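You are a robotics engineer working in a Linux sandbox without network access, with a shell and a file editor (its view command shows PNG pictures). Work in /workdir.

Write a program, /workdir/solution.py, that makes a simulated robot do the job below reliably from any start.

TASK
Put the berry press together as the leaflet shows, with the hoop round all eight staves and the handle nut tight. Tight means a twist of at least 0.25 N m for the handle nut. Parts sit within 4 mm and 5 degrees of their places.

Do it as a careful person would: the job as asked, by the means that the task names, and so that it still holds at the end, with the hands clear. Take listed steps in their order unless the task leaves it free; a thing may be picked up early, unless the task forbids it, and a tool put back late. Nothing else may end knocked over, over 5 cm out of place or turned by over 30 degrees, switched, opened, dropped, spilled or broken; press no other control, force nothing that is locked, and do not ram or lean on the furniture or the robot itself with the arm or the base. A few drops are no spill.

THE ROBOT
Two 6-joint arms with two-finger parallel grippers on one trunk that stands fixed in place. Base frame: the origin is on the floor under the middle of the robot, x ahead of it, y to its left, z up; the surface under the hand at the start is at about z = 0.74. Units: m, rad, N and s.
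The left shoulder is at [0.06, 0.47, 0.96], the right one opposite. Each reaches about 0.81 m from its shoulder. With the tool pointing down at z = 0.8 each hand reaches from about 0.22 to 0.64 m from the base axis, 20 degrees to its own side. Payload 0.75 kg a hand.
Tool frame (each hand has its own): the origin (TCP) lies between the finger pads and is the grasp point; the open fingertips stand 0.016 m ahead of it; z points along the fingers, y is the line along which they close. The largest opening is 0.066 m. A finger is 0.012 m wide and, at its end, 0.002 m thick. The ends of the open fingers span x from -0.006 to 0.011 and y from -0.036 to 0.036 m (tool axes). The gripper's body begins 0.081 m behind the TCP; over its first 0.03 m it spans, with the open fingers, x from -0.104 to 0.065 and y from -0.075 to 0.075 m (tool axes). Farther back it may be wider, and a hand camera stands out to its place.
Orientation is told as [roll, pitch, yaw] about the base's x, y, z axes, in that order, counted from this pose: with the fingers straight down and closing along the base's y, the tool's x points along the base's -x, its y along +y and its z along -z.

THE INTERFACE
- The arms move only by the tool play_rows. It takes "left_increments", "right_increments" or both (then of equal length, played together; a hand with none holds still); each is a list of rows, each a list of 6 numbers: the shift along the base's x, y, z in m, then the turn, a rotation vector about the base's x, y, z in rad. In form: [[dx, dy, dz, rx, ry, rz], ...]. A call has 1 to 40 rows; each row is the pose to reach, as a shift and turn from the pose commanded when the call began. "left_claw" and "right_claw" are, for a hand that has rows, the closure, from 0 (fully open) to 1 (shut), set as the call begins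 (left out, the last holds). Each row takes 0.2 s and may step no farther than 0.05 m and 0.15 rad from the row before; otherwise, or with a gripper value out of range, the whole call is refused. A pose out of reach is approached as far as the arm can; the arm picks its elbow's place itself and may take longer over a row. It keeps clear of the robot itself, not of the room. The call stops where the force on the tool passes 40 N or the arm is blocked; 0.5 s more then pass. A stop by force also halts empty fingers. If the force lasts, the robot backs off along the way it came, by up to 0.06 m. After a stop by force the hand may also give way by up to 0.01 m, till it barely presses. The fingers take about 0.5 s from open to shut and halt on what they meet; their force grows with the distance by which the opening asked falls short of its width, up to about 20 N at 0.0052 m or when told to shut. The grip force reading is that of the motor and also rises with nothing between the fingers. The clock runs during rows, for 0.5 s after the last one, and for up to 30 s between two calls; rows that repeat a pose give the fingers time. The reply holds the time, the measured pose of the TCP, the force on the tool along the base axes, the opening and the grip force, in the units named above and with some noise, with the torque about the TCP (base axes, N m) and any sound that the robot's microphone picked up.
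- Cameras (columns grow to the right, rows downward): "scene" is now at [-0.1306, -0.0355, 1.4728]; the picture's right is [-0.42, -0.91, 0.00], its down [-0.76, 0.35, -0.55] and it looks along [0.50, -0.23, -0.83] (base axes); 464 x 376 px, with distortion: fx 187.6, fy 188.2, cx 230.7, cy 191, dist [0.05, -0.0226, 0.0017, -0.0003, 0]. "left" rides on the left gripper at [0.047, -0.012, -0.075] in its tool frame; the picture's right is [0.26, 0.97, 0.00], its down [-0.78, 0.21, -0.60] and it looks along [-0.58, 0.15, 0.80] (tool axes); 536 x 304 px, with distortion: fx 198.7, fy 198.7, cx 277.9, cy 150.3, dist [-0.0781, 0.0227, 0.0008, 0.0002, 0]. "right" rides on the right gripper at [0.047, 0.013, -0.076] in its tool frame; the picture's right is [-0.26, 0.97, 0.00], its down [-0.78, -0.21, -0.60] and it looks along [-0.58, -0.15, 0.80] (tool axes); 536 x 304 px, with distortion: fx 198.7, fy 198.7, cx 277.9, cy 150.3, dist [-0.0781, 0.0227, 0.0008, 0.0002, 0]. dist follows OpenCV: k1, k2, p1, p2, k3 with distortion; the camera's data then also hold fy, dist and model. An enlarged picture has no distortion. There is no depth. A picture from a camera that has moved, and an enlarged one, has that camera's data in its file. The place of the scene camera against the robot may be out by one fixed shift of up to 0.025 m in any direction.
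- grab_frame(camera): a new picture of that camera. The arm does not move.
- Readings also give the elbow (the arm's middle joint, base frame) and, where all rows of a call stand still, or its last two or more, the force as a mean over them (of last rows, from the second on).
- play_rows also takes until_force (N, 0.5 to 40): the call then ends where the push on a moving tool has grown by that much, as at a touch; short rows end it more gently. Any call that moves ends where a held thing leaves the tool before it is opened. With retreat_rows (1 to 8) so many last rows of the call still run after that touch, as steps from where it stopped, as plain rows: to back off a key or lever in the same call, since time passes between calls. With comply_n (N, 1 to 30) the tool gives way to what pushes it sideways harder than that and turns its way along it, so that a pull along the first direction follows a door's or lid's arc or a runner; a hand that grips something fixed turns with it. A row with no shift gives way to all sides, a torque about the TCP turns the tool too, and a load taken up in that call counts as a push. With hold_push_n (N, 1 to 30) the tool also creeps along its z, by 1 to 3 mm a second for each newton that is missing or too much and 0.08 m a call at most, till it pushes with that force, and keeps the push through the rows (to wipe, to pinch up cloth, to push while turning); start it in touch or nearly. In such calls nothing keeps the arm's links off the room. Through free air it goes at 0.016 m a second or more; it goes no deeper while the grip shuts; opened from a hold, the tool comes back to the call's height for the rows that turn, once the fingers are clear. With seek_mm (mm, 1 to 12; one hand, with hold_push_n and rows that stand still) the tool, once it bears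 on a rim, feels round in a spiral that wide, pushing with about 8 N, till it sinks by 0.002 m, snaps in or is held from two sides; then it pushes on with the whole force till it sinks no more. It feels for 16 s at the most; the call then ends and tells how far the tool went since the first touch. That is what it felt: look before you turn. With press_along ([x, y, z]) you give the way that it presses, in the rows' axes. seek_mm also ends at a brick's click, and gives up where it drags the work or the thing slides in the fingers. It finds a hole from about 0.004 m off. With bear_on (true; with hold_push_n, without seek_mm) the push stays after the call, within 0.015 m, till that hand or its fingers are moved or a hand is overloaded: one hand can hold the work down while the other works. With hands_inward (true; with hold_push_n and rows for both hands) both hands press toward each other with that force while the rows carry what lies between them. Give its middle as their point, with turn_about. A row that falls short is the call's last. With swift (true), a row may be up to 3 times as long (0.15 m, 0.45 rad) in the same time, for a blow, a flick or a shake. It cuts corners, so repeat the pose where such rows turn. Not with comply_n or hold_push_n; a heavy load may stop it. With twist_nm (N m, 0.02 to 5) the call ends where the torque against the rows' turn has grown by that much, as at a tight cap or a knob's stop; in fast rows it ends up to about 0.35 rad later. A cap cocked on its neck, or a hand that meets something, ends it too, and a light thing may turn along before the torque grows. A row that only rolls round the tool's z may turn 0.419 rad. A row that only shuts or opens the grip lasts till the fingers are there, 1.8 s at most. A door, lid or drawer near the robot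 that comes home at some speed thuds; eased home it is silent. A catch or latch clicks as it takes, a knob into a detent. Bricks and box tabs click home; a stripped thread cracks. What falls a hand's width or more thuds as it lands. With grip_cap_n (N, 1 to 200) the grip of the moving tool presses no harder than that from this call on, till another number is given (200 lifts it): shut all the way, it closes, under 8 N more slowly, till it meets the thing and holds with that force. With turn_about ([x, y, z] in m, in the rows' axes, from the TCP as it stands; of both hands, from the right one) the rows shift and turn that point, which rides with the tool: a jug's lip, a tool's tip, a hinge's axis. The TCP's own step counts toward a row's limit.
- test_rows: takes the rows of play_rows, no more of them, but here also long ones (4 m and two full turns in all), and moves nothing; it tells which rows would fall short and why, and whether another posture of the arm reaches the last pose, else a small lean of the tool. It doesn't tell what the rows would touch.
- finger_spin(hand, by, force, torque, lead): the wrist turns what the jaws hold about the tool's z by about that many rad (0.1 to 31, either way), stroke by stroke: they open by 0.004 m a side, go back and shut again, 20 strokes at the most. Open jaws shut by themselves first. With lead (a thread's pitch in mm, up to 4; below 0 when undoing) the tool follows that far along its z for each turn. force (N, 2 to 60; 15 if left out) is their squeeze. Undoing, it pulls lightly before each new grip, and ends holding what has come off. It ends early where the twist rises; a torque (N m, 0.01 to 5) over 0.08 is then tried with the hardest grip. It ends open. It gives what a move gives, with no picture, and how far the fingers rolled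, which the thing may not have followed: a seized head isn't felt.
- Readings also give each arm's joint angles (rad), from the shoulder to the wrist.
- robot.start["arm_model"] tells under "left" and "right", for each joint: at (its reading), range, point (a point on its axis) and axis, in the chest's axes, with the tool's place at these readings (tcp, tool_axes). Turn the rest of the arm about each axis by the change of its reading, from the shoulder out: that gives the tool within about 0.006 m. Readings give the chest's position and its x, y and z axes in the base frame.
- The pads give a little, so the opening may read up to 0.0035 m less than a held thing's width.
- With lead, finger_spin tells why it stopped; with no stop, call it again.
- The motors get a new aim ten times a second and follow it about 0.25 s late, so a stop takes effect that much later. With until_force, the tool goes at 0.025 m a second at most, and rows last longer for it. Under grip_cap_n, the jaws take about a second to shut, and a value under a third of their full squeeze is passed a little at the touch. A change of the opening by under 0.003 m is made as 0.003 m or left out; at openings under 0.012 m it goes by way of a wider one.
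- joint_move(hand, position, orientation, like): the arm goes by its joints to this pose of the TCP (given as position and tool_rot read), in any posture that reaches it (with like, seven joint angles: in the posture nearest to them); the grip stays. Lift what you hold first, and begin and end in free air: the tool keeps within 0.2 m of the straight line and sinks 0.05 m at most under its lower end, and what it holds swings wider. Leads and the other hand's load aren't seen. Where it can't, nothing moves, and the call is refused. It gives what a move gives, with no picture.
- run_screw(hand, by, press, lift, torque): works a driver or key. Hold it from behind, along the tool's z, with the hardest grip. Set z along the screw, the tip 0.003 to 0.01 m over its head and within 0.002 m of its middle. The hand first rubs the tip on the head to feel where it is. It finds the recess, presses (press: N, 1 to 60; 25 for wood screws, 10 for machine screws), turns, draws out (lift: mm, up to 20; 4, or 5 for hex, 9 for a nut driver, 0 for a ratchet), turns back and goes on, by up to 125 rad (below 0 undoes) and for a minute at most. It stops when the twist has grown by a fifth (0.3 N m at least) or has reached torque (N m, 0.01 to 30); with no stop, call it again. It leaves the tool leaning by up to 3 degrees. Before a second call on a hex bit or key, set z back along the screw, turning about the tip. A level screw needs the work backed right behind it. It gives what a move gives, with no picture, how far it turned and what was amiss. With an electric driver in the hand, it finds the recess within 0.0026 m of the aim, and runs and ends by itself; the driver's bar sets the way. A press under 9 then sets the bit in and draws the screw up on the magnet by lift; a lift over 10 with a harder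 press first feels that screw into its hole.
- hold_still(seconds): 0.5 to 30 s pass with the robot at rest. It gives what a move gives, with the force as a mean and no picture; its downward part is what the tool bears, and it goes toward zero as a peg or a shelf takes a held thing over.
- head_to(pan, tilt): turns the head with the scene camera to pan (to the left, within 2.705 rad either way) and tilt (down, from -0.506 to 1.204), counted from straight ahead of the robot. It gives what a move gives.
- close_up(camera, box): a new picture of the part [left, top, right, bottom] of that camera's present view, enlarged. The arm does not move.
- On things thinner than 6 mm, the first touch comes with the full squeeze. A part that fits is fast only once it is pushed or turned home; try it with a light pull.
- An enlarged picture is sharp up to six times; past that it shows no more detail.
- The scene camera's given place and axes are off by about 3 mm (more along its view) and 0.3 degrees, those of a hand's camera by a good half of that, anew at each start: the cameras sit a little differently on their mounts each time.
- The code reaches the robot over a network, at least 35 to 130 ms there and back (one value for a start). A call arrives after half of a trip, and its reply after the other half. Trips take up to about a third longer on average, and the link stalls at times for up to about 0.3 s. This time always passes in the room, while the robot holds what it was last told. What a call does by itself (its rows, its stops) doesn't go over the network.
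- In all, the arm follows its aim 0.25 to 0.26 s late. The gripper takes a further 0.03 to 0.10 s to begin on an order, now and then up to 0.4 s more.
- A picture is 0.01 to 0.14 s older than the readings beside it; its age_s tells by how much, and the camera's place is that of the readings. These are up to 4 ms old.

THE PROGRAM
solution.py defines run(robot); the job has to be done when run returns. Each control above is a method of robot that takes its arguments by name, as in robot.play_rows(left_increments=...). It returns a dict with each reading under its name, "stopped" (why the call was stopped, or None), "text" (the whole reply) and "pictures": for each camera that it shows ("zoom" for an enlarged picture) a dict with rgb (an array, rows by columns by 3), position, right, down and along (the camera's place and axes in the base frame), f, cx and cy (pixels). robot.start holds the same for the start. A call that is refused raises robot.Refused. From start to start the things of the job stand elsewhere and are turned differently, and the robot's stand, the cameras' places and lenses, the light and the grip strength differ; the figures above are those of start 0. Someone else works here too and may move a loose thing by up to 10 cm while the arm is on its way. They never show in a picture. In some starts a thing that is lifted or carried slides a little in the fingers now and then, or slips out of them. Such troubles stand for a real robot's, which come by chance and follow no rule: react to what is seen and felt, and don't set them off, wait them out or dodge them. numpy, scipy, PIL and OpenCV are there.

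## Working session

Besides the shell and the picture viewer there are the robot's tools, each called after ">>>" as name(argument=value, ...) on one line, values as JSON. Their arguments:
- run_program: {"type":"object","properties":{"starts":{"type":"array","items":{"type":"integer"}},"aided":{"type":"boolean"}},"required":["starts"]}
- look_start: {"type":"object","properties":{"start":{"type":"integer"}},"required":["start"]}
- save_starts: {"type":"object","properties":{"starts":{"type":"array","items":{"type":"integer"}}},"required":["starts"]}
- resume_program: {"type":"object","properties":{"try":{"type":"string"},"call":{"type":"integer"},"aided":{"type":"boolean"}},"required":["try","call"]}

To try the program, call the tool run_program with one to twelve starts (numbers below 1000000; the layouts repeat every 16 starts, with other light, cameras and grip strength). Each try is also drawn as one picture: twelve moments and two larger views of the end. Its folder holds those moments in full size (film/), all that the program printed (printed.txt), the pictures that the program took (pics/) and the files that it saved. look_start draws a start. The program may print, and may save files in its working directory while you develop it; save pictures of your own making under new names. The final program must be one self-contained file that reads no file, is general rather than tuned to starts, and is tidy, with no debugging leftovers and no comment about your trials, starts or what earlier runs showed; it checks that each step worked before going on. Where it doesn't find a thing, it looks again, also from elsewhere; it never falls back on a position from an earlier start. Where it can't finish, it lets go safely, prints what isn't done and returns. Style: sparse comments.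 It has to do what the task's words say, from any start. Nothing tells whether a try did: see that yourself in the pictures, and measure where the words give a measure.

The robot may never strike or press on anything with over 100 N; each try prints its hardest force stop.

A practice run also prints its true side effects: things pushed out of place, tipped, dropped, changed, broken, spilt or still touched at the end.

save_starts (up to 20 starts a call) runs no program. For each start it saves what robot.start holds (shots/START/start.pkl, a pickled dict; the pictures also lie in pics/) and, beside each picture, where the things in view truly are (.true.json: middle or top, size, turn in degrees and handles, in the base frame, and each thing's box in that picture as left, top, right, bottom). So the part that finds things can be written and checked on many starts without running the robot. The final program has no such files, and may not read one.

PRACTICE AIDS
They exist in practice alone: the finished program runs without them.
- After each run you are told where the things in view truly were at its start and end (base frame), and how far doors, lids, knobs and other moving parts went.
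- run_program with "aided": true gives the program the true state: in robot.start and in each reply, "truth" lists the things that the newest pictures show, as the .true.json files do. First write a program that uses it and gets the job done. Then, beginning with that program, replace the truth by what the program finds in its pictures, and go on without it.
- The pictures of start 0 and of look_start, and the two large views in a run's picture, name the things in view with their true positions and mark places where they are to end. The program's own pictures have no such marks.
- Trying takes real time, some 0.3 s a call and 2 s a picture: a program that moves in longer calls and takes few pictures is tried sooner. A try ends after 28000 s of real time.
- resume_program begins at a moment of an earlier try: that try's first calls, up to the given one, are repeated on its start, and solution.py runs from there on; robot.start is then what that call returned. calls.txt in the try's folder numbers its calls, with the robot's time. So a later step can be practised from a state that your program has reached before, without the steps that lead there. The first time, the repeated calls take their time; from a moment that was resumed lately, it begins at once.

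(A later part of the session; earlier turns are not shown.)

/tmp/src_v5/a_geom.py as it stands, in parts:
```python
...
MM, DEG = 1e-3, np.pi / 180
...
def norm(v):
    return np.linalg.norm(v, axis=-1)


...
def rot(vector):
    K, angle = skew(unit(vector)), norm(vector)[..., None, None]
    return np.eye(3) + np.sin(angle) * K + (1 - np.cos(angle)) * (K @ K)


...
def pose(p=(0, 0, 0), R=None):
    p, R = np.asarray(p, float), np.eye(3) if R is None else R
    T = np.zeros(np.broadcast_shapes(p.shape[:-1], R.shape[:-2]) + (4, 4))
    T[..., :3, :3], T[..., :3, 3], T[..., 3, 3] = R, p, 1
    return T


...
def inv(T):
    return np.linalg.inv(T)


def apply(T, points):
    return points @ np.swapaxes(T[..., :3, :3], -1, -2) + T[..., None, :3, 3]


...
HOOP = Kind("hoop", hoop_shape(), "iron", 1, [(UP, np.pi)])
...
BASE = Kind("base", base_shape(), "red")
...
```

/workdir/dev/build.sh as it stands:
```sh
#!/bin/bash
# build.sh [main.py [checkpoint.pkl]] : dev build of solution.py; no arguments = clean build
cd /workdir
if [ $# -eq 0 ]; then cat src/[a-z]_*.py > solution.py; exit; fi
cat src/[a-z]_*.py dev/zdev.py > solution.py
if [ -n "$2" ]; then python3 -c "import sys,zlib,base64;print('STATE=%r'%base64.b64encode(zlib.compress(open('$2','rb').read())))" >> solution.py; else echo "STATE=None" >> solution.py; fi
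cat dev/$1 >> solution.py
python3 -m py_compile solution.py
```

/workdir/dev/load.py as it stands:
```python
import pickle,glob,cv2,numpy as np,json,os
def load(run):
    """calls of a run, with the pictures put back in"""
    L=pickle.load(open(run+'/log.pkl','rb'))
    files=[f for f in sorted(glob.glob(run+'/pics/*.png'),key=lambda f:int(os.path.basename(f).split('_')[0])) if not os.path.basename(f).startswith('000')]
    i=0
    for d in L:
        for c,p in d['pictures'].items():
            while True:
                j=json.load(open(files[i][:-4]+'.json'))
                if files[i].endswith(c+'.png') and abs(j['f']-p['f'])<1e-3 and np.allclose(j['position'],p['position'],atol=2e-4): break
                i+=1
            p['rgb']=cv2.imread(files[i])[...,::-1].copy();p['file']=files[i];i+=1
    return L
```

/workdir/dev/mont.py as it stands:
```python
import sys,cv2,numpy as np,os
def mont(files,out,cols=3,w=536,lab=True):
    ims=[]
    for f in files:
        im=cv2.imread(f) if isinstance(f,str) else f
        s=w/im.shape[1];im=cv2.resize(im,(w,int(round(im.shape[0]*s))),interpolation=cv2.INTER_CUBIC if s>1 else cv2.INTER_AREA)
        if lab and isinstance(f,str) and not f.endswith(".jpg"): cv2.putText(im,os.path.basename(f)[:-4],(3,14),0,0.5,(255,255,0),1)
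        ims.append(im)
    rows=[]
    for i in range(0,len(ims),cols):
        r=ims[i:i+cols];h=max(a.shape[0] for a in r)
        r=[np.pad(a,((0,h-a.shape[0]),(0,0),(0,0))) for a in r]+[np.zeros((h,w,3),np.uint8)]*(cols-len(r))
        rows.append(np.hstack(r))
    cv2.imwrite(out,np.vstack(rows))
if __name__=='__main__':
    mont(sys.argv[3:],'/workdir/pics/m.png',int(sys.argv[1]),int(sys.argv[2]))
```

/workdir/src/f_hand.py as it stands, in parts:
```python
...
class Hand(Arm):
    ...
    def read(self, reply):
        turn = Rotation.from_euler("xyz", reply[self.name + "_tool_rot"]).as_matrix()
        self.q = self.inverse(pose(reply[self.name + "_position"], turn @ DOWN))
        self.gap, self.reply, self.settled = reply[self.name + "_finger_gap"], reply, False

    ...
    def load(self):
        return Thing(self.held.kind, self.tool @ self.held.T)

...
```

```bash
cd /workdir; cat src/c_find.py; cat dev/zdev.py dev/m1.py dev/lib.py dev/t_hooperr.py dev/hx.py dev/m8.py
```

```text
ZONE = np.array([[0.18, -0.98], [0.84, 0.6]])
ON_TABLE = prior([8, 8, 1.5], [0.3, 0.3, 15])


def in_zone(points):
    return ((points[..., :2] > ZONE[0]) & (points[..., :2] < ZONE[1])).all(-1)


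def mosaic(pictures):
    """Joins enlarged pictures from one place into a single one: rgb, focal length, centre."""
    f = max(p["f"] for p in pictures)
    frames = np.array([(np.array([[0, 0], p["rgb"].shape[1::-1]]) - [p["cx"], p["cy"]]) * f / p["f"] for p in pictures])
    centre = -frames[:, 0].min(0)
    rgb = np.zeros((*(frames[:, 1].max(0) + centre).astype(int)[::-1], 3), np.uint8)
    for p, frame in zip(pictures, frames):
        move = np.c_[np.eye(2) * f / p["f"], frame[0] + centre]
        tile = cv2.warpAffine(np.ascontiguousarray(p["rgb"]), move, rgb.shape[1::-1], flags=cv2.INTER_CUBIC)
        shown = cv2.erode(tile.max(2), np.ones((7, 7))) > 0
        both = shown & (rgb[..., 1] > 30)
        gain = np.median(rgb[both, 1] / (tile[both, 1] + 0.1)) if both.any() else 1
        rgb[shown] = (tile[shown] * gain).clip(0, 255)
    return rgb, f, centre


def blobs(view, found, least, height=0.02):
    """Pixel lists of the patches that are at least so large (m2), largest first."""
    n, labels, stats, middles = cv2.connectedComponentsWithStats(found.astype(np.uint8))
    spots = view.on_plane(middles, TABLE + height)
    area = stats[:, 4] / view.scale(spots) ** 2
    order = [k for k in np.argsort(-area) if k and area[k] > least and in_zone(spots[k])]
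    return [cv2.findNonZero((labels == k).astype(np.uint8)).reshape(-1, 2) for k in order]


def laid(kind, T, rest):
    """The thing resting on the table that comes nearest to a pose."""
    R = T[:3, :3] @ kind.rests[rest][0][:3, :3].T
    middle = apply(T, kind.shape.centre)[0]
    return Thing(kind, pose(np.r_[middle[:2], TABLE], rot(Z * np.arctan2(R[1, 0] - R[0, 1], R[0, 0] + R[1, 1]))) @ kind.rests[rest][0], rest)


def settle(view, thing, others, reaches=(3, 2, 1.3, 0.8), belief=ON_TABLE):
    """Refits a thing that rests on the table and scores how well the picture bears it out."""
    fit = Fit([view], [thing], belief, reaches, others=others)
    T = fit.motion @ thing.T
    new = Thing(thing.kind, T, thing.rest)
    points, out, outline, _ = thing.kind.shape.edges(apply(inv(T), view.eye)[0])
    inside = apply(T, (points - out * 2.2 * MM)[outline])
    shown = view.unhidden(apply(T, points[outline]), others + view.blockers)
    if shown.sum() >= 8:
        new.score = fit.support * view.at(view.colour(thing.kind.colour), view.project(inside[shown])).mean() ** 0.5
    new.shown = shown.mean()
    flat = laid(thing.kind, T, thing.rest)
    new.T, new.rise = flat.T, (new.centre - flat.centre)[2]
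    return new


def guesses(view, kind, pixels, unknown):
    """Resting poses of a kind that would cover a patch of its colour."""
    colour = view.colour(kind.colour)
    inner, outer = np.where(unknown, 0.6, colour), np.where(unknown, 0.3, colour)
    hull = np.zeros(colour.shape, np.uint8)
    cv2.fillConvexPoly(hull, cv2.convexHull(pixels), 1)
    cell = 3 * MM if kind.shape.radius < 0.1 else 5 * MM
    pixels = cv2.findNonZero(hull).reshape(-1, 2)
    pixels = pixels[::max(1, len(pixels) // 20000)]
    for index, (rest, period) in enumerate(kind.rests):
        spots = view.on_plane(pixels, TABLE + apply(rest, kind.shape.centre)[0, 2])[:, :2]
        spots = np.unique(np.rint(spots[in_zone(spots)] / cell) @ [1, 1j])
        if not 0 < len(spots) < 20000:
            continue
        spots = np.c_[spots.real * cell, spots.imag * cell, np.full(len(spots), TABLE)]
        middle, ranked = spots.mean(0), []
        for yaw in np.arange(0, period or 0.1, (7.5 if kind.shape.radius > 0.08 else 15) * DEG):
            T = spin(Z, yaw) @ rest
            points, out, outline, _ = kind.shape.edges(apply(inv(T), view.eye - middle)[0])
            pick = np.flatnonzero(outline)[::max(1, outline.sum() // 36)]
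            points, out = apply(T, points[pick]), out[pick] @ T[:3, :3].T

            def cover(image, where, depth, stride=1):
                return view.at(image, view.project(where[:, None] + (points - out * depth * MM)[::stride]), 0.45).mean(1)

            near = spots[np.argsort(-cover(inner, spots, 3, 4) + 0.4 * cover(outer, spots, -4, 4))[:40]]
            score = (cover(inner, near, 1.5) + cover(inner, near, 4.5)) / 2 - 0.5 * cover(outer, near, -2.5)
            ranked.append(Thing(kind, pose(near[score.argmax()]) @ T, index, score.max()))
        ranked.sort(key=lambda t: -t.score)
        chosen = []
        for t in ranked:
            if len(chosen) < 3 and t.score > max(0.45, ranked[0].score - 0.12):
                if all(norm(offset(t.T, c.T) * [1, 1, 1, 0.03, 0.03, 0.03]) > 0.013 for c in chosen):
                    chosen.append(t)
        yield from chosen


def overlap(a, b):
    if norm(a.centre - b.centre) > a.kind.shape.radius + b.kind.shape.radius:
        return False
    depth = -min(b.distance(apply(a.T, a.kind.shape.points)).min(), a.distance(apply(b.T, b.kind.shape.points)).min())
    return depth > (12 if RACK in (a.kind, b.kind) else 4) * MM


def discover(view, kinds, known):
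    """Explains the coloured patches that the known things leave over; doubtful ones anew, once what hides them is found."""
    found = []
    for name in ("wood", "walnut", "red", "brass", "green", "iron", "wood", "walnut"):
        found, spent = [t for t in found if t.kind.colour != name or t.score > 0.8], np.zeros(view.size[::-1], bool)
        solid = cv2.morphologyEx((view.colour(name) > 0.5).astype(np.uint8), cv2.MORPH_OPEN, np.ones((3, 3))) > 0
        for _ in range(24 * any(k.colour == name for k in kinds)):
            others = known + found
            unknown = view.mask(others + view.blockers, 2) > 0
            patches = blobs(view, solid & ~unknown & ~spent, 2.2e-4)
            if not patches:
                break
            fresh = solid & ~unknown
            best, merit = None, 0
            for kind in (k for k in kinds if k.colour == name):
                for guess in guesses(view, kind, patches[0], unknown):
                    thing = settle(view, guess, others)
                    if thing.score > max(0.45, merit - 0.25) and thing.shown > 0.25 and not any(overlap(thing, o) for o in others):
                        mask = view.mask([thing]) > 0
                        new = (mask & fresh).sum() / max(1, mask.sum())
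                        worth = thing.score + 0.25 * new - 0.1 * (thing.rest > 0)
                        if new > 0.2 and worth > merit:
                            best, merit = thing, worth
            if best:
                found.append(best)
            else:
                spent[patches[0][:, 1], patches[0][:, 0]] = True
    found = [settle(view, t, [o for o in known + found if o is not t], (2, 1.3, 0.8)) for t in found]
    return [t for t in found if t.score > 0.55 or t.kind is RACK]


def press_at(T):
    return [Thing(BASE, T), Thing(SCREW, T)]


def find_base(view):
    """The base's pose as this view has it, height and tilt included."""
    for pixels in blobs(view, cv2.morphologyEx((view.colour("red") > 0.5).astype(np.uint8), cv2.MORPH_OPEN, np.ones((3, 3))), 8e-3, 0.05):
        spots = view.on_plane(cv2.convexHull(pixels).reshape(-1, 2), TABLE + 0.043)[:, :2]
        moments = cv2.moments((spots / MM).astype(np.float32))
        tries = []
        for yaw in np.arange(0, 360, 20) * DEG:
            T = pose([moments["m10"] / moments["m00"] * MM, moments["m01"] / moments["m00"] * MM, TABLE], rot(Z * yaw))
            fit = Fit([view], press_at(T), prior([20, 20, 10], [0.3, 0.3, 15]), (9, 6, 4, 2.5, 1.5, 1, 0.7))
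            tries.append((fit.seen * (fit.support - 0.3), fit.support, fit.motion @ T))
        _, support, T = max(tries, key=lambda t: t[0])
        if support > 0.4:
            return T


def find_leaflet(view, base):
    """The space that the leaflet's stand may take up: all that its white hides of the table."""
    grid = np.mgrid[0.3:0.86:0.004, base[1, 3] - 0.5:base[1, 3] + 0.45:0.004].transpose(1, 2, 0)
    white = view.at(view.colour("white") * (view.mask(press_at(base), 3) == 0), view.project(np.dstack([grid, np.full(grid.shape[:2], TABLE)])))
    white = ndimage.binary_opening(ndimage.binary_closing(white > 0.5, np.ones((3, 3))), np.ones((3, 3)))
    labels, n = ndimage.label(white)
    sizes = np.bincount(labels.ravel())[1:]
    if n and sizes.max() > 150:
        flat = grid[labels == sizes.argmax() + 1]
        flat = flat[ConvexHull(flat).vertices] / MM
        prism = np.vstack([np.c_[flat, np.full(len(flat), z)] for z in (0, 300)])
        return Thing(Kind("leaflet", Shape([prism], step=0.05)), pose(Z * TABLE))


# ================================================================ DEV LAYER
import pickle, time, traceback, base64, zlib, io
np.set_printoptions(precision=1, suppress=True, linewidth=200)
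LOG = open("log.txt", "w", buffering=1)
CAP = [3300]; NCALL = [0]; CLOCK = [0.0]; T0 = time.time(); VIEWS = []; LOADS = []; TRUTH = [None]
def say(*a): print("%6.1f #%d" % (CLOCK[0], NCALL[0]), *a, file=LOG)
class Tap:
    def __init__(s, robot): s._r = robot; s.start = robot.start; s.Refused = robot.Refused; TRUTH[0] = robot.start.get("truth")
    def __getattr__(s, name):
        f = getattr(s._r, name)
        def call(**k):
            NCALL[0] += 1
            if time.time() - T0 > CAP[0]: raise KeyboardInterrupt("dev cap")
            r = f(**k); CLOCK[0] = r.get("clock", CLOCK[0])
            if r.get("truth"): TRUTH[0] = r["truth"]
            extra = [l for l in r.get("text", "").split("\n") if l and not l.startswith(("left_", "right_", "chest", "head", "clock", "left joints", "right joints", "stops so far")) and "changed by as much" not in l]
            if name not in ("close_up", "grab_frame") and extra: say("   !", name, " / ".join(extra)[:260])
            return r
        return call
def draw(view, things, k=1):
    im = cv2.resize(np.clip(view.rgb - 6, 0, 255).astype(np.uint8)[..., ::-1], None, fx=k, fy=k, interpolation=cv2.INTER_CUBIC)
    for t in things:
        P, o, ol, _ = t.kind.shape.edges(apply(inv(t.T), view.eye)[0]); P = apply(t.T, P)
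        v = view.unhidden(P, [x for x in things if x is not t] + view.blockers)
        for u, l in zip((view.project(P[v]) + .5) * k - .5, ol[v]): cv2.circle(im, tuple(int(a) for a in np.round(u * 16)), 12, (0, 255, 0) if l else (255, 120, 0), -1, shift=4)
    return im
def shot(tag, view, things):
    im = draw(view, things); cv2.putText(im, "%d %s" % (NCALL[0], tag), (4, 14), 0, .5, (0, 255, 255), 1)
    cv2.imwrite("v%04d_%s.jpg" % (NCALL[0], tag.split()[0]), im, [1, 88])
def wrap_method(cls, name):
    def deco(g):
        f = getattr(cls, name); setattr(cls, name, lambda *a, **k: g(f, *a, **k))
    return deco
def tilt(T): return np.degrees(np.arccos(min(1, -T[2, 2])))
TWISTING = [False]; LASTVIEW = [None]; LASTFIT = [None]
@wrap_method(Hand, "look")
def _(f, s, *a, **k):
    T = s.tool; v = LASTVIEW[0] = f(s, *a, **k)
    if norm(offset(s.tool, T)[:3]) > 1 * MM: say("     creep", offset(s.tool, T)[:3] / MM)
    VIEWS.append(dict(call=NCALL[0], hand=s.name, T=v.T, f=v.f, centre=v.centre, tool=s.tool, gap=s.gap, tint=s.tint, held=s.held and (s.held.kind.name, s.held.T), things=[(t.kind.name, t.T, t.rest) for t in JOB[0].things if t.kind.name != "leaflet"]))
    return v
@wrap_method(Fit, "__init__")
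def _(f, s, *a, **k): f(s, *a, **k); LASTFIT[0] = s
@wrap_method(Hand, "play")
def _(f, s, path, opening=None, **k):
    r = f(s, path, opening, **k); e = offset(s.tool @ pose(TIP), s.tool_at(path[-1]) @ pose(TIP))
    say("     play", s.name[0], len(path), " ".join(n[0] + ("" if v is True else str(v)) for n, v in k.items()), "err", e[:3] / MM, e[3:] / DEG, "q %.2f %.2f" % (s.q[2], s.q[4]), "F", np.array(s.reply[s.name + "_contact_force"]), "M %.2f" % s.reply[s.name + "_torque"][2] if TWISTING[0] else "", "gap %.1f" % (s.gap / MM), "STOP" if r else "")
    return r
@wrap_method(Calibration, "add")
def _(f, s, hand, view, fit, base):
    x = offset(fit.motion @ base, s.surveyed); f(s, hand, view, fit, base)
    say("  cal", hand.name, "sup %.2f" % fit.support, x[:3] / MM, x[3:] / DEG, "bias", hand.bias / DEG, "shift", hand.shift / MM, "mount", offset(hand.mount, hand.given_mount)[:3] / MM)
@wrap_method(Job, "refit")
def _(f, s, view, thing, reaches):
    T = thing.T; r = f(s, view, thing, reaches); x = offset(r.T, T)
    if r.shown > .05: say("  refit", thing.kind.name, thing.centre / MM, "score %.2f shown %.2f" % (r.score, r.shown), x[:2] / MM, "rise %.1f yaw %.1f" % (r.rise / MM, x[5] / DEG))
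    if thing is TARGET[0]: shot("refit %.2f" % r.score, view, [Thing(r.kind, raised(r.T, r.rise))])
    return r
@wrap_method(Job, "see_load")
def _(f, s, hand, *views):
    T = hand.held.T; sup = f(s, hand, *views)
    x = offset(hand.held.T, T); shot("load %.2f" % sup, LASTVIEW[0], [hand.load])
    for v in views: shot("loadscene", v, [hand.load])
    LOADS.append(dict(call=NCALL[0], hand=VIEWS[-1], before=T, after=hand.held.T, sup=sup, truth=TRUTH[0], shift=SHIFT[0], scene=[dict(T=v.T, f=v.f, centre=v.centre, tint=s.head.tint, blockers=[(t.kind.name, t.T) for t in v.blockers]) for v in views]))
    say("  load sup %.2f seen %d" % (sup, LASTFIT[0].seen), x[:3] / MM, x[3:] / DEG, truth_of(hand.load)); return sup
@wrap_method(Job, "sight_press")
def _(f, s, view, others=()):
    M = f(s, view, others); fit = LASTFIT[0]; say("  press%s sup %.2f seen %d" % ("" if view is LASTVIEW[0] else "(scene)", fit.support, fit.seen), fit.x[:3] / MM, fit.x[3:] / DEG)
    shot("press %.2f" % fit.support, view, [Thing(t.kind, M @ t.T) for t in s.press + s.placed] + list(others)); LASTSCENE[0] = view; return M
@wrap_method(Hand, "lower")
def _(f, hand, aim, *a, **k):
    r = f(hand, aim, *a, **k); say("  lower", hand.miss(aim, hand.held.T[:3, 3]) / MM); return r
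LASTSCENE = [None]
def true_of(name): return [(t["centre"], t.get("yaw"), t.get("tilt")) for t in TRUTH[0] or [] if name in t["name"]]
@wrap_method(Job, "find_nut")
def _(f, s):
    try: T, gap = f(s)
    finally: say("NUT sup %.2f" % s.nut_support, true_of("nut"))
    say("  gap %.2f yaw %.0f" % (gap / MM, heading(T) / DEG)); shot("nut", LASTSCENE[0], s.placed[-1:]); return T, gap
@wrap_method(Job, "crank")
def _(f, s, nut, angle): say("CRANK %.0f" % (angle / DEG)); return f(s, nut, angle)
@wrap_method(Job, "twist")
def _(f, s, nut): say("TWIST"); TWISTING[0] = True; r = f(s, nut); say("  tight", r); return r
@wrap_method(Trouble, "__init__")
def _(f, s, *a): f(s, *a); say("TROUBLE", *a)
@wrap_method(Job, "advance")
def _(f, s):
    n = len(s.placed); checkpoint("advance"); f(s)
    if len(s.placed) > n and TRUTH[0]: say("  placed", s.placed[-1].kind.name, truth_of(s.placed[-1]))
    if len(s.placed) > n and s.placed[-1].kind is HOOP:
        s.park(*s.hands); v = s.scene_of_press(); s.sits(v, s.placed[-1]); say("HOOP", truth_of(s.placed[-1]), true_of("hoop"), [t[2] for t in true_of("stave")])
@wrap_method(Job, "free_hands")
def _(f, s): say("FREE", [(h.held and h.held.kind.name, round(h.gap / MM, 1)) for h in s.hands]); f(s)
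@wrap_method(Job, "search")
def _(f, s):
    m = [k.name for k in PARTS if sum(t.kind is k for t in s.things) < k.count]
    if m: say("SEARCH", m)
    f(s)
@wrap_method(Hand, "feel")
def _(f, s, T, point, *a, **k):
    r = f(s, T, point, *a, **k); say("  feel left %.1f" % (r / MM), s.miss(T, point) / MM); return r
@wrap_method(Job, "sits")
def _(f, s, view, thing):
    r = f(s, view, thing); fit = LASTFIT[0]; say("  SITS%s" % ("" if view is LASTVIEW[0] else "(scene)"), thing.kind.name, r, "sup %.2f seen %d" % (fit.support, fit.seen), fit.x[:3] / MM, fit.x[3:] / DEG); return r
def logged(f, *a, **k):
    try: return f(*a, **k)
    except Trouble: raise
    except Exception: say("BUG", traceback.format_exc()); raise
for _n in ("advance", "survey", "free_hands", "get_bearings"): wrap_method(Job, _n)(logged)
TARGET = [None]; JOB = [None]; SHIFT = [None]
def truth_of(thing):
    if not TRUTH[0]: return ""
    c = [np.array(t["centre"]) for t in TRUTH[0] if "centre" in t]
    if SHIFT[0] is None: SHIFT[0] = np.median([min((t.centre - x for t in JOB[0].loose), key=norm) for x in c], 0)
    return "truth %s" % (min((thing.centre - SHIFT[0] - x for x in c), key=norm) / MM)
@wrap_method(Job, "pick")
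def _(f, s, m):
    TARGET[0] = m.source.thing
    say("PICK", m.source.thing.kind.name, m.arm.name, "at", m.source.thing.centre / MM, "rest", m.source.thing.rest, "w %.0f tilt %.0f skew %d cost %.1f" % (m.grasp.width / MM, tilt(m.source.T @ m.turn @ m.grasp.T), m.source.skew, getattr(m, "cost", -1)), "to", m.target.T[:3, 3] / MM, m.target.rest, "real %.0f" % (time.time() - T0))
    return f(s, m)
@wrap_method(Job, "note")
def _(f, s, found):
    f(s, found)
    for t in found: say("  found", t.kind.name, t.centre / MM, "rest", t.rest, "score %.2f" % t.score)
@wrap_method(Head, "overview")
def _(f, s, *a):
    v = f(s, *a); cv2.imwrite("v%04d_overview.jpg" % NCALL[0], np.clip(v.rgb - 6, 0, 255).astype(np.uint8)[..., ::-1]); return v
@wrap_method(Job, "__init__")
def _(f, s, robot): JOB[0] = s; f(s, robot)
@wrap_method(Job, "get_bearings")
def _(f, s): f(s); truth_of(s.press[0]); say("BASE", s.press[0].T[:3, 3] / MM, heading(s.press[0].T) / DEG, "true shift", SHIFT[0] is not None and SHIFT[0] / MM)
NAMED = {k.name: k for k in PARTS + (RACK, PEG, BASE, SCREW, ELBOW_ROOM)}
NAMED.update({"g%s%d" % (k.name, i): g for k, gs in GRASPS.items() for i, g in enumerate(gs)})
class Pk(pickle.Pickler):
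    def persistent_id(s, o):
        if isinstance(o, Tap): return "robot"
        if isinstance(o, Kind) and o.name in NAMED: return o.name
        if isinstance(o, np.ndarray) and o.ndim == 3 and o.dtype == np.uint8: return "img%d,%d" % o.shape[:2]
        if isinstance(o, type) and o.__name__ in globals() and o.__module__ == __name__: return "cls" + o.__name__
def checkpoint(tag):
    with open("ck%04d.pkl" % NCALL[0], "wb") as f: Pk(f).dump((JOB[0], NCALL[0], SHIFT[0]))
def restore(robot, data):
    class Un(pickle.Unpickler):
        def persistent_load(s, k):
            if k == "robot": return robot
            if k.startswith("img"): return np.zeros((*map(int, k[3:].split(",")), 3), np.uint8)
            return globals()[k[3:]] if k.startswith("cls") else NAMED[k]
    JOB[0], NCALL[0], SHIFT[0] = Un(io.BytesIO(zlib.decompress(base64.b64decode(data)))).load()
    robot.start = dict(robot.start, pictures={"scene": JOB[0].head.lens, **{h.name: h.lens for h in JOB[0].hands}})
    return JOB[0]
def guarded(body):
    def run(robot):
        try: body(Tap(robot))
        except (Exception, KeyboardInterrupt) as e: say(traceback.format_exc()); print("EXC", repr(e)[:200])
        for h in JOB[0].hands if JOB[0] else []: say("last", h.name, h.q / DEG)
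        say("END real %.0f" % (time.time() - T0)); pickle.dump(VIEWS, open("views.pkl", "wb")); pickle.dump(LOADS, open("loads.pkl", "wb"))
    return run
_run, _Job = run, Job
@guarded
def run(robot):
    global Job
    if STATE:
        job = restore(robot, STATE); r = robot.hold_still(seconds=.5)
        for h in job.hands: h.read(r)
        Job = lambda robot: job
    try: _run(robot)
    finally: Job = _Job
    job = JOB[0]; v = job.head.look(corners_of(job.press), job.limbs); shot("end", v, [])
    v = job.scene_of_press()
    for t in job.placed: job.sits(v, t)
import sys,glob,pickle,time;sys.path[:0]=['/workdir/dev']
for _f in sorted(glob.glob('/workdir/src/[a-y]_*.py')): exec(compile(open(_f).read(),_f,'exec'),globals())
from load import load
from mont import mont
np.set_printoptions(precision=2,suppress=True,linewidth=200)
KN={'basket stave':STAVE,'screw sleeve':SLEEVE,'oak pressing disc':DISC,'spacer block':SPACER,'thrust head':HEAD,'brass ring':RING,'iron hoop':HOOP,'handle nut':NUT}
def runs(): return [glob.glob('/workdir/runs/00[56]_start%d'%s)[0] for s in range(16)]
def campose(p): return pose(p['position'],np.array([p['right'],p['down'],p['along']]).T)
def mkview(p,T=None,**k): return View(p['rgb'],campose(p) if T is None else T,p['f'],(p['cx'],p['cy']),**k)
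def draw(view,things,k=2,crop=None,others=(),text=None):
    im=cv2.resize((np.clip((view.rgb-6)*130/np.exp(view.tint[0])*.9,0,255)).astype(np.uint8)[...,::-1],None,fx=k,fy=k,interpolation=cv2.INTER_CUBIC);A=[]
    for t in things:
        P,o,ol,_=t.kind.shape.edges(apply(inv(t.T),view.eye)[0]);P=apply(t.T,P);v=view.unhidden(P,[x for x in things if x is not t]+list(others)+view.blockers)
        U=(view.project(P[v])+.5)*k-.5;A.append(U)
        for u,l in zip(U,ol[v]): cv2.circle(im,tuple(int(a) for a in np.round(u*16)),14,(0,255,0) if l else (255,120,0),-1,shift=4)
        if text and len(U): cv2.putText(im,text(t),tuple(int(a) for a in U.mean(0)),0,.5,(255,255,255),1)
    if crop:
        U=np.vstack(A)
        if len(U):
            c=((U.min(0)+U.max(0))/2).astype(int);h=int(np.ptp(U,axis=0).max()/2+crop);im=np.pad(im,((h,h),(h,h),(0,0)));im=im[c[1]:c[1]+2*h,c[0]:c[0]+2*h]
    return im
def sceneview(s):
    L=load(runs()[s]);P=[d['pictures']['zoom'] for d in L[4:17]];rgb,f,c=mosaic(P);v=View(rgb,campose(P[0]),f,c);B=find_base(v)
    B0=pose([B[0,3],B[1,3],TABLE],rot(Z*heading(B)));v.T=B0@inv(B)@v.T;return v,B0,L
def top(v,c,half,z,res=.4):
    g=np.stack(np.meshgrid(np.arange(-half,half,res),np.arange(-half,half,res)),-1)*MM;P=np.dstack([c[0]-g[...,1],c[1]-g[...,0],np.full(g.shape[:2],z)])
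    return np.clip(cv2.remap(v.rgb,v.project(P).astype(np.float32),None,cv2.INTER_CUBIC)*150/np.exp(v.tint[0]),0,255).astype(np.uint8)[...,::-1].copy()
import json
KK={k.name:k for k in PARTS+(RACK,PEG,BASE,SCREW)}
def runviews(run):
    "call -> (View, record) for the hand views of a run"
    d='/workdir/runs/'+run;J=[(json.load(open(f)),f[:-4]+'png') for f in sorted(glob.glob(d+'/pics/*_zoom.json'),key=lambda f:int(f.split('/')[-1].split('_')[0]))];out={};k=0
    for v in pickle.load(open(d+'/views.pkl','rb')):
        while abs(J[k][0]['f']-v['f'])+abs(J[k][0]['cx']-v['centre'][0])+abs(J[k][0]['cy']-v['centre'][1])>.3: k+=1
        v['file']=J[k][1];k+=1;out[v['call']]=v
    return out
def viewof(v):
    fingers=[Thing(kind,v['tool']@pose(Y*side*v['gap']/2)) for kind,side in zip(FINGERS,(1,-1))]
    return View(cv2.imread(v['file'])[...,::-1],v['T'],v['f'],v['centre'],fingers,v['tint'])
def thingsof(v): return [Thing(KK[n],T,r) for n,T,r in v['things']]
def plot(panels,file='/workdir/pics/m.png',W=1300,H=140):
    "panels: lists of series, each scaled on its own"
    im=np.full((H*len(panels),W,3),255,np.uint8)
    for i,p in enumerate(panels):
        for n,(s,c) in enumerate(zip(p,[(255,0,0),(0,0,255),(0,150,0),(0,0,0)])):
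            s=np.asarray(s,float);u=np.c_[np.linspace(5,W-5,len(s)),H*i+H-8-(s-s.min())/(np.ptp(s)+1e-12)*(H-24)].astype(np.int32)
            cv2.polylines(im,[u],False,c,1,cv2.LINE_AA);cv2.putText(im,'%.2f..%.2f'%(s.min(),s.max()),(5+170*n,H*i+12),0,.45,c,1)
    cv2.imwrite(file,im)
def loadck(path):
    "a Job from a dev checkpoint"
    N={k.name:k for k in PARTS+(RACK,PEG,BASE,SCREW,ELBOW_ROOM)};N.update({"g%s%d"%(k.name,i):g for k,gs in GRASPS.items() for i,g in enumerate(gs)})
    class Un(pickle.Unpickler):
        def persistent_load(s,k):
            if k=='robot': return None
            if k.startswith('img'): return np.zeros((*map(int,k[3:].split(',')),3),np.uint8)
            return globals()[k[3:]] if k.startswith('cls') else N.get(k)
    return Un(open('/workdir/runs/'+path,'rb')).load()[0]
from lib import *
import re,glob
np.set_printoptions(precision=1, suppress=True, linewidth=200)
def nums(s): return np.array([float(x) for x in re.findall(r'-?\d+\.\d*',s)])
for d in sorted(glob.glob('/workdir/runs/'+sys.argv[1])):
    try: L=pickle.load(open(d+'/loads.pkl','rb'))
    except Exception: continue
    log=open(d+'/log.txt').read().split('\n'); out=[]
    for l in L:
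        if not(l['hand']['held'] and l['hand']['held'][0]=='hoop' and l['scene']): continue
        h=[x for x in l['truth'] if 'hoop' in x['name']][0]; B=[T for n,T,r in l['hand']['things'] if n=='base'][0]
        if h['centre'][2]>.9: continue
        c=np.array([.495 if B[0,3]-l['shift'][0]>.47 else .445, round((B[1,3]-l['shift'][1])/.05)*.05,.74])
        k=[i for i,x in enumerate(log) if '#%d   load sup'%l['call'] in x][0]
        x=nums([x for x in log[k-4:k] if 'press sup' in x][-1].split('seen')[1])[-6:]; piv=apply(B,BASE.shape.centre)[0]
        M=pose(piv+x[:3]*MM,rot(x[3:]*DEG))@pose(-piv)
        T=inv(M)@l['hand']['tool']@l['after']; e=(apply(T,HOOP.shape.centre)[0]-B[:3,3])-(np.array(h['centre'])-c)
        out.append(e/MM)
    if out: print(d[-11:],l['hand']['hand'][0],'camside %+.0f'%np.sign((l['hand']['T'][0,3]-l['hand']['tool'][0,3])),'lug %+.0f'%np.sign(l['hand']['tool'][1,3]-B[1,3]),'mean',np.mean(out,0),'|',*out)
_run, _Job = run, Job
def peek(job, tag):
    v = job.head.look(corners_of(job.press), job.limbs); im = np.clip(v.rgb - 6, 0, 255).astype(np.uint8)[..., ::-1].copy(); cv2.putText(im, tag, (4, 14), 0, .5, (0, 255, 255), 1); cv2.imwrite("x%04d.jpg" % NCALL[0], im)
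    hoop = true_of("hoop"); S = sorted(true_of("stave"), key=lambda t: np.arctan2(t[0][1] - hoop[0][0][1], t[0][0] - hoop[0][0][0]) % 6.1)
    h = job.hands[1]; say("PEEK", tag, "tool", (h.tool[:3, 3] - T00[0][:3, 3]) / MM, "gap %.1f" % (h.gap / MM), hoop, [t[2] for t in S])
    return hoop[0][0][2] > 0.85
T00 = [None]
@guarded
def run(robot):
    job = restore(robot, STATE); r = robot.hold_still(seconds=.5)
    for h in job.hands: h.read(r)
    NCALL[0] = 670; hand = job.hands[1]; hand.slack = np.zeros(6); T00[0] = T = hand.tool
    hand.held = Thing(HOOP, np.array([[-0.000268, 0.967799, 0.251724, 0.00122], [0.999999, 0.00063, -0.001358, -0.077788], [-0.001473, 0.251724, -0.967798, 0.021943], [0.0, 0.0, 0.0, 1.0]])); hand.grasp = GRASPS[HOOP][0]
    seat = min(job.steps[3][1][0].T @ spin(Z, HALF), key=lambda S: norm(offset(S, hand.load.T)))
    experiment(job, hand, seat)
def state(job):
    job.robot.close_up(camera="scene", box=[100, 60, 364, 316])
    h = true_of("hoop")[0]; c = C0[0]
    S = sorted(true_of("stave"), key=lambda t: (np.arctan2(t[0][1] - c[1], t[0][0] - c[0]) + .3) % 6.283)
    return np.array(h[0]) - [*c, .864], h[2], "".join(str(min(9, t[2])) for t in S)
C0 = [np.array([.445, -.15])]
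def experiment(job, hand, seat):
    R = seat[:3, :3]
    def at(*p): return seat @ pose(np.array(p) * MM + off)
    def rel(): return (inv(seat) @ hand.load.T)[:3, 3]
    off = np.zeros(3); grasped = hand.held.T
    for d, e, h in TRIALS:
        hand.slide(raised(hand.tool, .012)); errs = []
        job.look_at_work(hand)
        for k in range(6):
            hand.slide(at(d * .5, e * .5, h + k % 2 * 1.5) @ inv(hand.held.T)); hand.read(job.robot.hold_still(seconds=.5))
            errs.append(rel() - state(job)[0] @ R)
        off = np.mean(errs, 0); aim = at(d, e, h) @ inv(hand.held.T)
        for n in range(25):
            hand.slide(aim); miss = hand.miss(aim, hand.foot) / MM
            if norm(miss / [.4, .4, 1.2]) < 1 + (n / 16) ** 2: break
        hand.read(job.robot.hold_still(seconds=.5))
        s = state(job); p = (rel() - off) / MM
        hand.grip(hand.grasp.width + 6 * MM); s2 = state(job)
        print("n", n, "at", p, "tilt", s[1], s[2], "->", s2[0] @ R / MM, s2[1], s2[2], "off", off / MM)
        if s2[0][2] < -.002: return
        x, y, _ = s2[0] @ R / MM
        for dd, z in ((5, 12), (5, 8.3), (-1, 8.3), (-1, 4), (-1, -1), (0, -1)): hand.servo(at(x + dd, y, z) @ inv(grasped), within=(1, 1, .7))
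        hand.grip(0)
        if not hand.grasp.fits(hand.gap): return print("gap", hand.gap)
```

```bash
cd /workdir; cat dev/m9.py; cat /tmp/go.sh; cd dev; export OMP_NUM_THREADS=1 OPENBLAS_NUM_THREADS=1; python3 t_hooperr.py '02[39]_*'
```

```text
TRIALS = [(0,0,12),(0,1.2,12),(0,1.8,12),(0,2.3,12),(0,2.8,12),(0,3.3,12),(0,3.8,12)]
def state(job):
    job.robot.close_up(camera="scene", box=[100, 60, 364, 316])
    h = true_of("hoop")[0]; c = C0[0]
    S = sorted(true_of("stave"), key=lambda t: (np.arctan2(t[0][1] - c[1], t[0][0] - c[0]) + .3) % 6.283)
    return np.array(h[0]) - [*c, .864], h[2], "".join(str(min(9, t[2])) for t in S)
C0 = [np.array([.445, -.15])]
def experiment(job, hand, seat):
    R = seat[:3, :3]
    def at(*p): return seat @ pose(np.array(p) * MM + off)
    def rel(): return (inv(seat) @ hand.load.T)[:3, 3]
    off = np.zeros(3); grasped = hand.held.T
    for d, e, h in TRIALS:
        hand.slide(raised(hand.tool, .012)); errs = []
        job.look_at_work(hand)
        for k in range(6):
            hand.slide(at(d * .5, e * .5, h + k % 2 * 1.5) @ inv(hand.held.T)); hand.read(job.robot.hold_still(seconds=.5))
            errs.append(rel() - state(job)[0] @ R)
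        off = np.mean(errs, 0); aim = at(d, e, h) @ inv(hand.held.T)
        for n in range(25):
            hand.slide(aim); miss = hand.miss(aim, hand.foot) / MM
            if norm(miss / [.4, .4, 1.2]) < 1 + (n / 16) ** 2: break
        hand.read(job.robot.hold_still(seconds=.5))
        s = state(job); p = (rel() - off) / MM
        hand.grip(hand.grasp.width + 6 * MM); s2 = state(job)
        print("n", n, "at", p, "tilt", s[1], s[2], "->", s2[0] @ R / MM, s2[1], s2[2], "off", off / MM)
        if s2[0][2] < -.002: return
        x, y, _ = s2[0] @ R / MM
        for dd, z in ((5, 12), (5, 8.3), (-1, 8.3), (-1, 4), (-1, -1), (0, -1)): hand.servo(at(x + dd, y, z) @ inv(grasped), within=(1, 1, .7))
        hand.grip(0)
        if not hand.grasp.fits(hand.gap): return print("gap", hand.gap)
_run, _Job = run, Job
def peek(job, tag):
    v = job.head.look(corners_of(job.press), job.limbs); im = np.clip(v.rgb - 6, 0, 255).astype(np.uint8)[..., ::-1].copy(); cv2.putText(im, tag, (4, 14), 0, .5, (0, 255, 255), 1); cv2.imwrite("x%04d.jpg" % NCALL[0], im)
    hoop = true_of("hoop"); S = sorted(true_of("stave"), key=lambda t: np.arctan2(t[0][1] - hoop[0][0][1], t[0][0] - hoop[0][0][0]) % 6.1)
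    h = job.hands[1]; say("PEEK", tag, "tool", (h.tool[:3, 3] - T00[0][:3, 3]) / MM, "gap %.1f" % (h.gap / MM), hoop, [t[2] for t in S])
    return hoop[0][0][2] > 0.85
T00 = [None]
@guarded
def run(robot):
    job = restore(robot, STATE); r = robot.hold_still(seconds=.5)
    for h in job.hands: h.read(r)
    NCALL[0] = 670; hand = job.hands[1]; hand.slack = np.zeros(6); T00[0] = T = hand.tool
    hand.held = Thing(HOOP, np.array([[-0.000268, 0.967799, 0.251724, 0.00122], [0.999999, 0.00063, -0.001358, -0.077788], [-0.001473, 0.251724, -0.967798, 0.021943], [0.0, 0.0, 0.0, 1.0]])); hand.grasp = GRASPS[HOOP][0]
    seat = min(job.steps[3][1][0].T @ spin(Z, HALF), key=lambda S: norm(offset(S, hand.load.T)))
    experiment(job, hand, seat)
#!/bin/bash
cd /workdir; (echo "TRIALS = $1"; cat dev/m8.py dev/hx.py) > dev/m9.py; dev/build.sh m9.py runs/023_start22/ck0624.pkl
023_start19 r camside +1 lug -1 mean [ 0.3 -0.4 -0.4] | [ 0.6 -0.4 -0.1] [ 0.  -0.5 -0.6]
023_start22 r camside -1 lug +1 mean [-0.5 -0.5  0.2] | [-0.5 -0.5  0.2]
023_start23 r camside -1 lug -1 mean [ 0.3  0.2 -0.6] | [ 0.7  0.2 -0.7] [-0.   0.3 -0.5]
023_start25 r camside -1 lug +1 mean [ 0.1  0.2 -0.7] | [ 0.1  0.2 -0.7]
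023_start26 r camside -1 lug +1 mean [-0.1  0.3 -0.5] | [-0.  -0.1 -0.5] [-0.2  0.6 -0.6]
023_start27 r camside -1 lug -1 mean [ 0.4  0.1 -0.8] | [ 0.4  0.1 -0.8]
029_start32 r camside -1 lug +1 mean [-0.9  0.8  0.6] | [-0.1  0.8 -0.1] [-1.2  0.8  1.2] [-1.4  0.7  0.7]
029_start34 r camside -1 lug -1 mean [-0.1  0.1 -0.2] | [-0.2  0.1  0.5] [-0.5 -0.1 -0.4] [ 0.4  0.2 -0.7]
029_start36 r camside -1 lug -1 mean [ 0.6 -0.   0.1] | [ 1.3  0.3 -0.6] [-0.1 -0.3  0.7]
029_start38 r camside -1 lug -1 mean [-0.1 -0.   0. ] | [-0.5 -0.3 -0.1] [0.3 0.3 0.1] [-0.2 -0.2  0.1]
029_start40 r camside -1 lug +1 mean [ 0.2 -0.2  0.3] | [0.5 0.2 0.3] [ 0.1 -0.4  0.5] [-0.1 -0.3  0.3]
029_start43 r camside -1 lug -1 mean [0.2 0.  0.2] | [0.5 0.4 0.5] [ 0.3 -0.6  0.1] [-0.3  0.2  0.1]
029_start47 r camside -1 lug +1 mean [-0.5  0.5  0.6] | [-0.9  0.   0.6] [-0.2  1.4  1.5] [-0.3  0.2 -0.1]
```

```bash
cd /workdir/dev; export OMP_NUM_THREADS=1 OPENBLAS_NUM_THREADS=1; cat > t_hooperr2.py <<'E'
from lib import *
import re,glob
np.set_printoptions(precision=1, suppress=True, linewidth=200)
def nums(s): return np.array([float(x) for x in re.findall(r'-?\d+\.\d*',s)])
E={}
for d in sorted(glob.glob('/workdir/runs/'+sys.argv[1])):
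    try: L=pickle.load(open(d+'/loads.pkl','rb'))
    except Exception: continue
    log=open(d+'/log.txt').read().split('\n'); R=[]
    for l in L:
        if not(l['hand']['held'] and l['hand']['held'][0]=='hoop' and l['scene']): continue
        h=[x for x in l['truth'] if 'hoop' in x['name']][0]; B=[T for n,T,r in l['hand']['things'] if n=='base'][0]
        c=np.array([.495 if B[0,3]-l['shift'][0]>.47 else .445, round((B[1,3]-l['shift'][1])/.05)*.05,.74])
        k=[i for i,x in enumerate(log) if '#%d   load sup'%l['call'] in x][0]
        x=nums([x for x in log[k-4:k] if 'press sup' in x][-1].split('seen')[1])[-6:]; piv=apply(B,BASE.shape.centre)[0]
        M=pose(piv+x[:3]*MM,rot(x[3:]*DEG))@pose(-piv)
        R.append((M,l['hand']['tool'],l['after'],np.array(h['centre'])-c,B))
    if not R or R[-1][3][2]>.16: continue
    def err(M,H,r): return ((apply(inv(M)@r[1]@H,HOOP.shape.centre)[0]-r[4][:3,3])-r[3])/MM
    print(d[-11:],'z',[round(r[3][2]/MM-124) for r in R])
    print('   own ',*[err(r[0],r[2],r)[:2] for r in R])
    print('   last',*[err(r[0],r[2],R[-1])[:2] for r in R])
    print('   M@seat',*[(apply(r[0],r[4][:3,3]+Z*.124)[0]-r[4][:3,3]-Z*.124)[:2]/MM for r in R])
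    e=np.array([err(r[0],r[2],R[-1])[:2] for r in R])
    for n,v in dict(last=e[-1],first=e[0],second=e[1],all=e.mean(0),from1=e[1:].mean(0),above=e[:2].mean(0)).items(): E.setdefault(n,[]).append(v)
for n,v in E.items(): print(n,'rms %.2f max %.2f'%(np.sqrt((norm(np.array(v))**2).mean()),norm(np.array(v)).max()),np.mean(v,0))
E
python3 t_hooperr2.py '02[39]_*'
```

```text
023_start19 z [112, 36, 2]
   own  [0.2 0. ] [ 0.6 -0.4] [ 0.  -0.5]
   last [-0.4 -0.6] [ 0.  -0.7] [ 0.  -0.5]
   M@seat [-0.1 -0.6] [-0.4 -0.2] [-0.3 -0.5]
023_start22 z [112, 37, 1]
   own  [ 0.1 -0.8] [-0.3 -0.6] [-0.5 -0.5]
   last [-0.4 -1.1] [-0.5 -0.6] [-0.5 -0.5]
   M@seat [-0.1  1. ] [0.  0.2] [0.2 0.8]
023_start23 z [115, 34, 3]
   own  [-0.1  1. ] [0.7 0.2] [-0.   0.3]
   last [-0.6  0.6] [0.  0.4] [-0.   0.3]
   M@seat [0.1 0.1] [-0.3  0.3] [-0.3  0.4]
023_start25 z [107, 37, 1]
   own  [ 0.  -0.5] [0.3 0.2] [0.1 0.2]
   last [ 0.3 -0.1] [ 0.4 -0.1] [0.1 0.2]
   M@seat [0.5 0.3] [0.4 0.3] [0.5 0.1]
023_start26 z [118, 32, 2]
   own  [ 0.4 -0.3] [-0.  -0.1] [-0.2  0.6]
   last [0.7 0.3] [-0.3  0.3] [-0.2  0.6]
   M@seat [ 0.1 -0.4] [ 0.9 -0.5] [ 0.7 -0.5]
023_start27 z [103, 40, 1]
   own  [-0.4  0.2] [0.4 0.6] [0.4 0.1]
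   last [-0.8  0.3] [0.1 0.2] [0.4 0.1]
   M@seat [ 0.1 -0.2] [-0.6 -0.4] [-0.9 -0.2]
029_start32 z [114, 31, 5, 0]
   own  [-1.3  1. ] [-0.1  0.8] [-1.2  0.8] [-1.4  0.7]
   last [-1.1 -0.1] [0.1 0.1] [-1.6  0.6] [-1.4  0.7]
   M@seat [0.2 1.7] [-1.1  1.4] [0.3 0.8] [-0.1  0.6]
029_start34 z [120, 26, 5, 1]
   own  [ 0.2 -0.1] [-0.2  0.1] [-0.5 -0.1] [0.4 0.2]
   last [0.6 0.4] [0.3 0.4] [0.4 0.2] [0.4 0.2]
   M@seat [0.1 0.6] [0.4 0.4] [0.3 0.8] [0.4 0.9]
029_start36 z [110, 24, 1]
   own  [ 0.3 -0.7] [1.3 0.3] [-0.1 -0.3]
   last [ 0.1 -0.5] [ 1.3 -0.3] [-0.1 -0.3]
   M@seat [-0.2 -0.1] [-1.4 -0.4] [-1.2 -0.4]
029_start38 z [110, 36, 2, 0]
   own  [-0.3 -0.2] [-0.5 -0.3] [0.3 0.3] [-0.2 -0.2]
   last [ 0.3 -0.6] [ 0.3 -0.5] [-0.1 -0.4] [-0.2 -0.2]
   M@seat [0.4 0.5] [0.4 0.2] [0.8 0.7] [1.  0.4]
029_start40 z [114, 32, 4, 0]
   own  [0.5 0.1] [0.5 0.2] [ 0.1 -0.4] [-0.1 -0.3]
   last [0.1 0.2] [ 0.1 -0.3] [ 0.1 -0.5] [-0.1 -0.3]
   M@seat [-0.4 -0.3] [-0.3  0.1] [-0.4  0.3] [-0.3  0.3]
029_start43 z [104, 31, 4, 0]
   own  [-0.3  0.2] [0.5 0.4] [ 0.3 -0.6] [-0.3  0.2]
   last [-0.   0.1] [-0.3 -0. ] [-0.2 -0.1] [-0.3  0.2]
   M@seat [-0.4 -0. ] [-0.2 -0. ] [-0.3  0.3] [-0.1 -0. ]
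029_start47 z [117, 34, 3, 0]
   own  [-0.3 -0.4] [-0.9  0. ] [-0.2  1.4] [-0.3  0.2]
   last [-0.1  0. ] [-0.3  0.2] [-0.4  0.5] [-0.3  0.2]
   M@seat [-0.5  0.2] [-0.1  0. ] [ 0.3 -0.2] [-0.2  0.1]
last rms 0.59 max 1.55 [-0.2  0.1]
first rms 0.71 max 1.18 [-0.1 -0.1]
second rms 0.57 max 1.32 [ 0.1 -0.1]
all rms 0.54 max 1.05 [-0.1 -0. ]
from1 rms 0.53 max 1.08 [-0.1 -0. ]
above rms 0.55 max 0.97 [-0.  -0.1]
```

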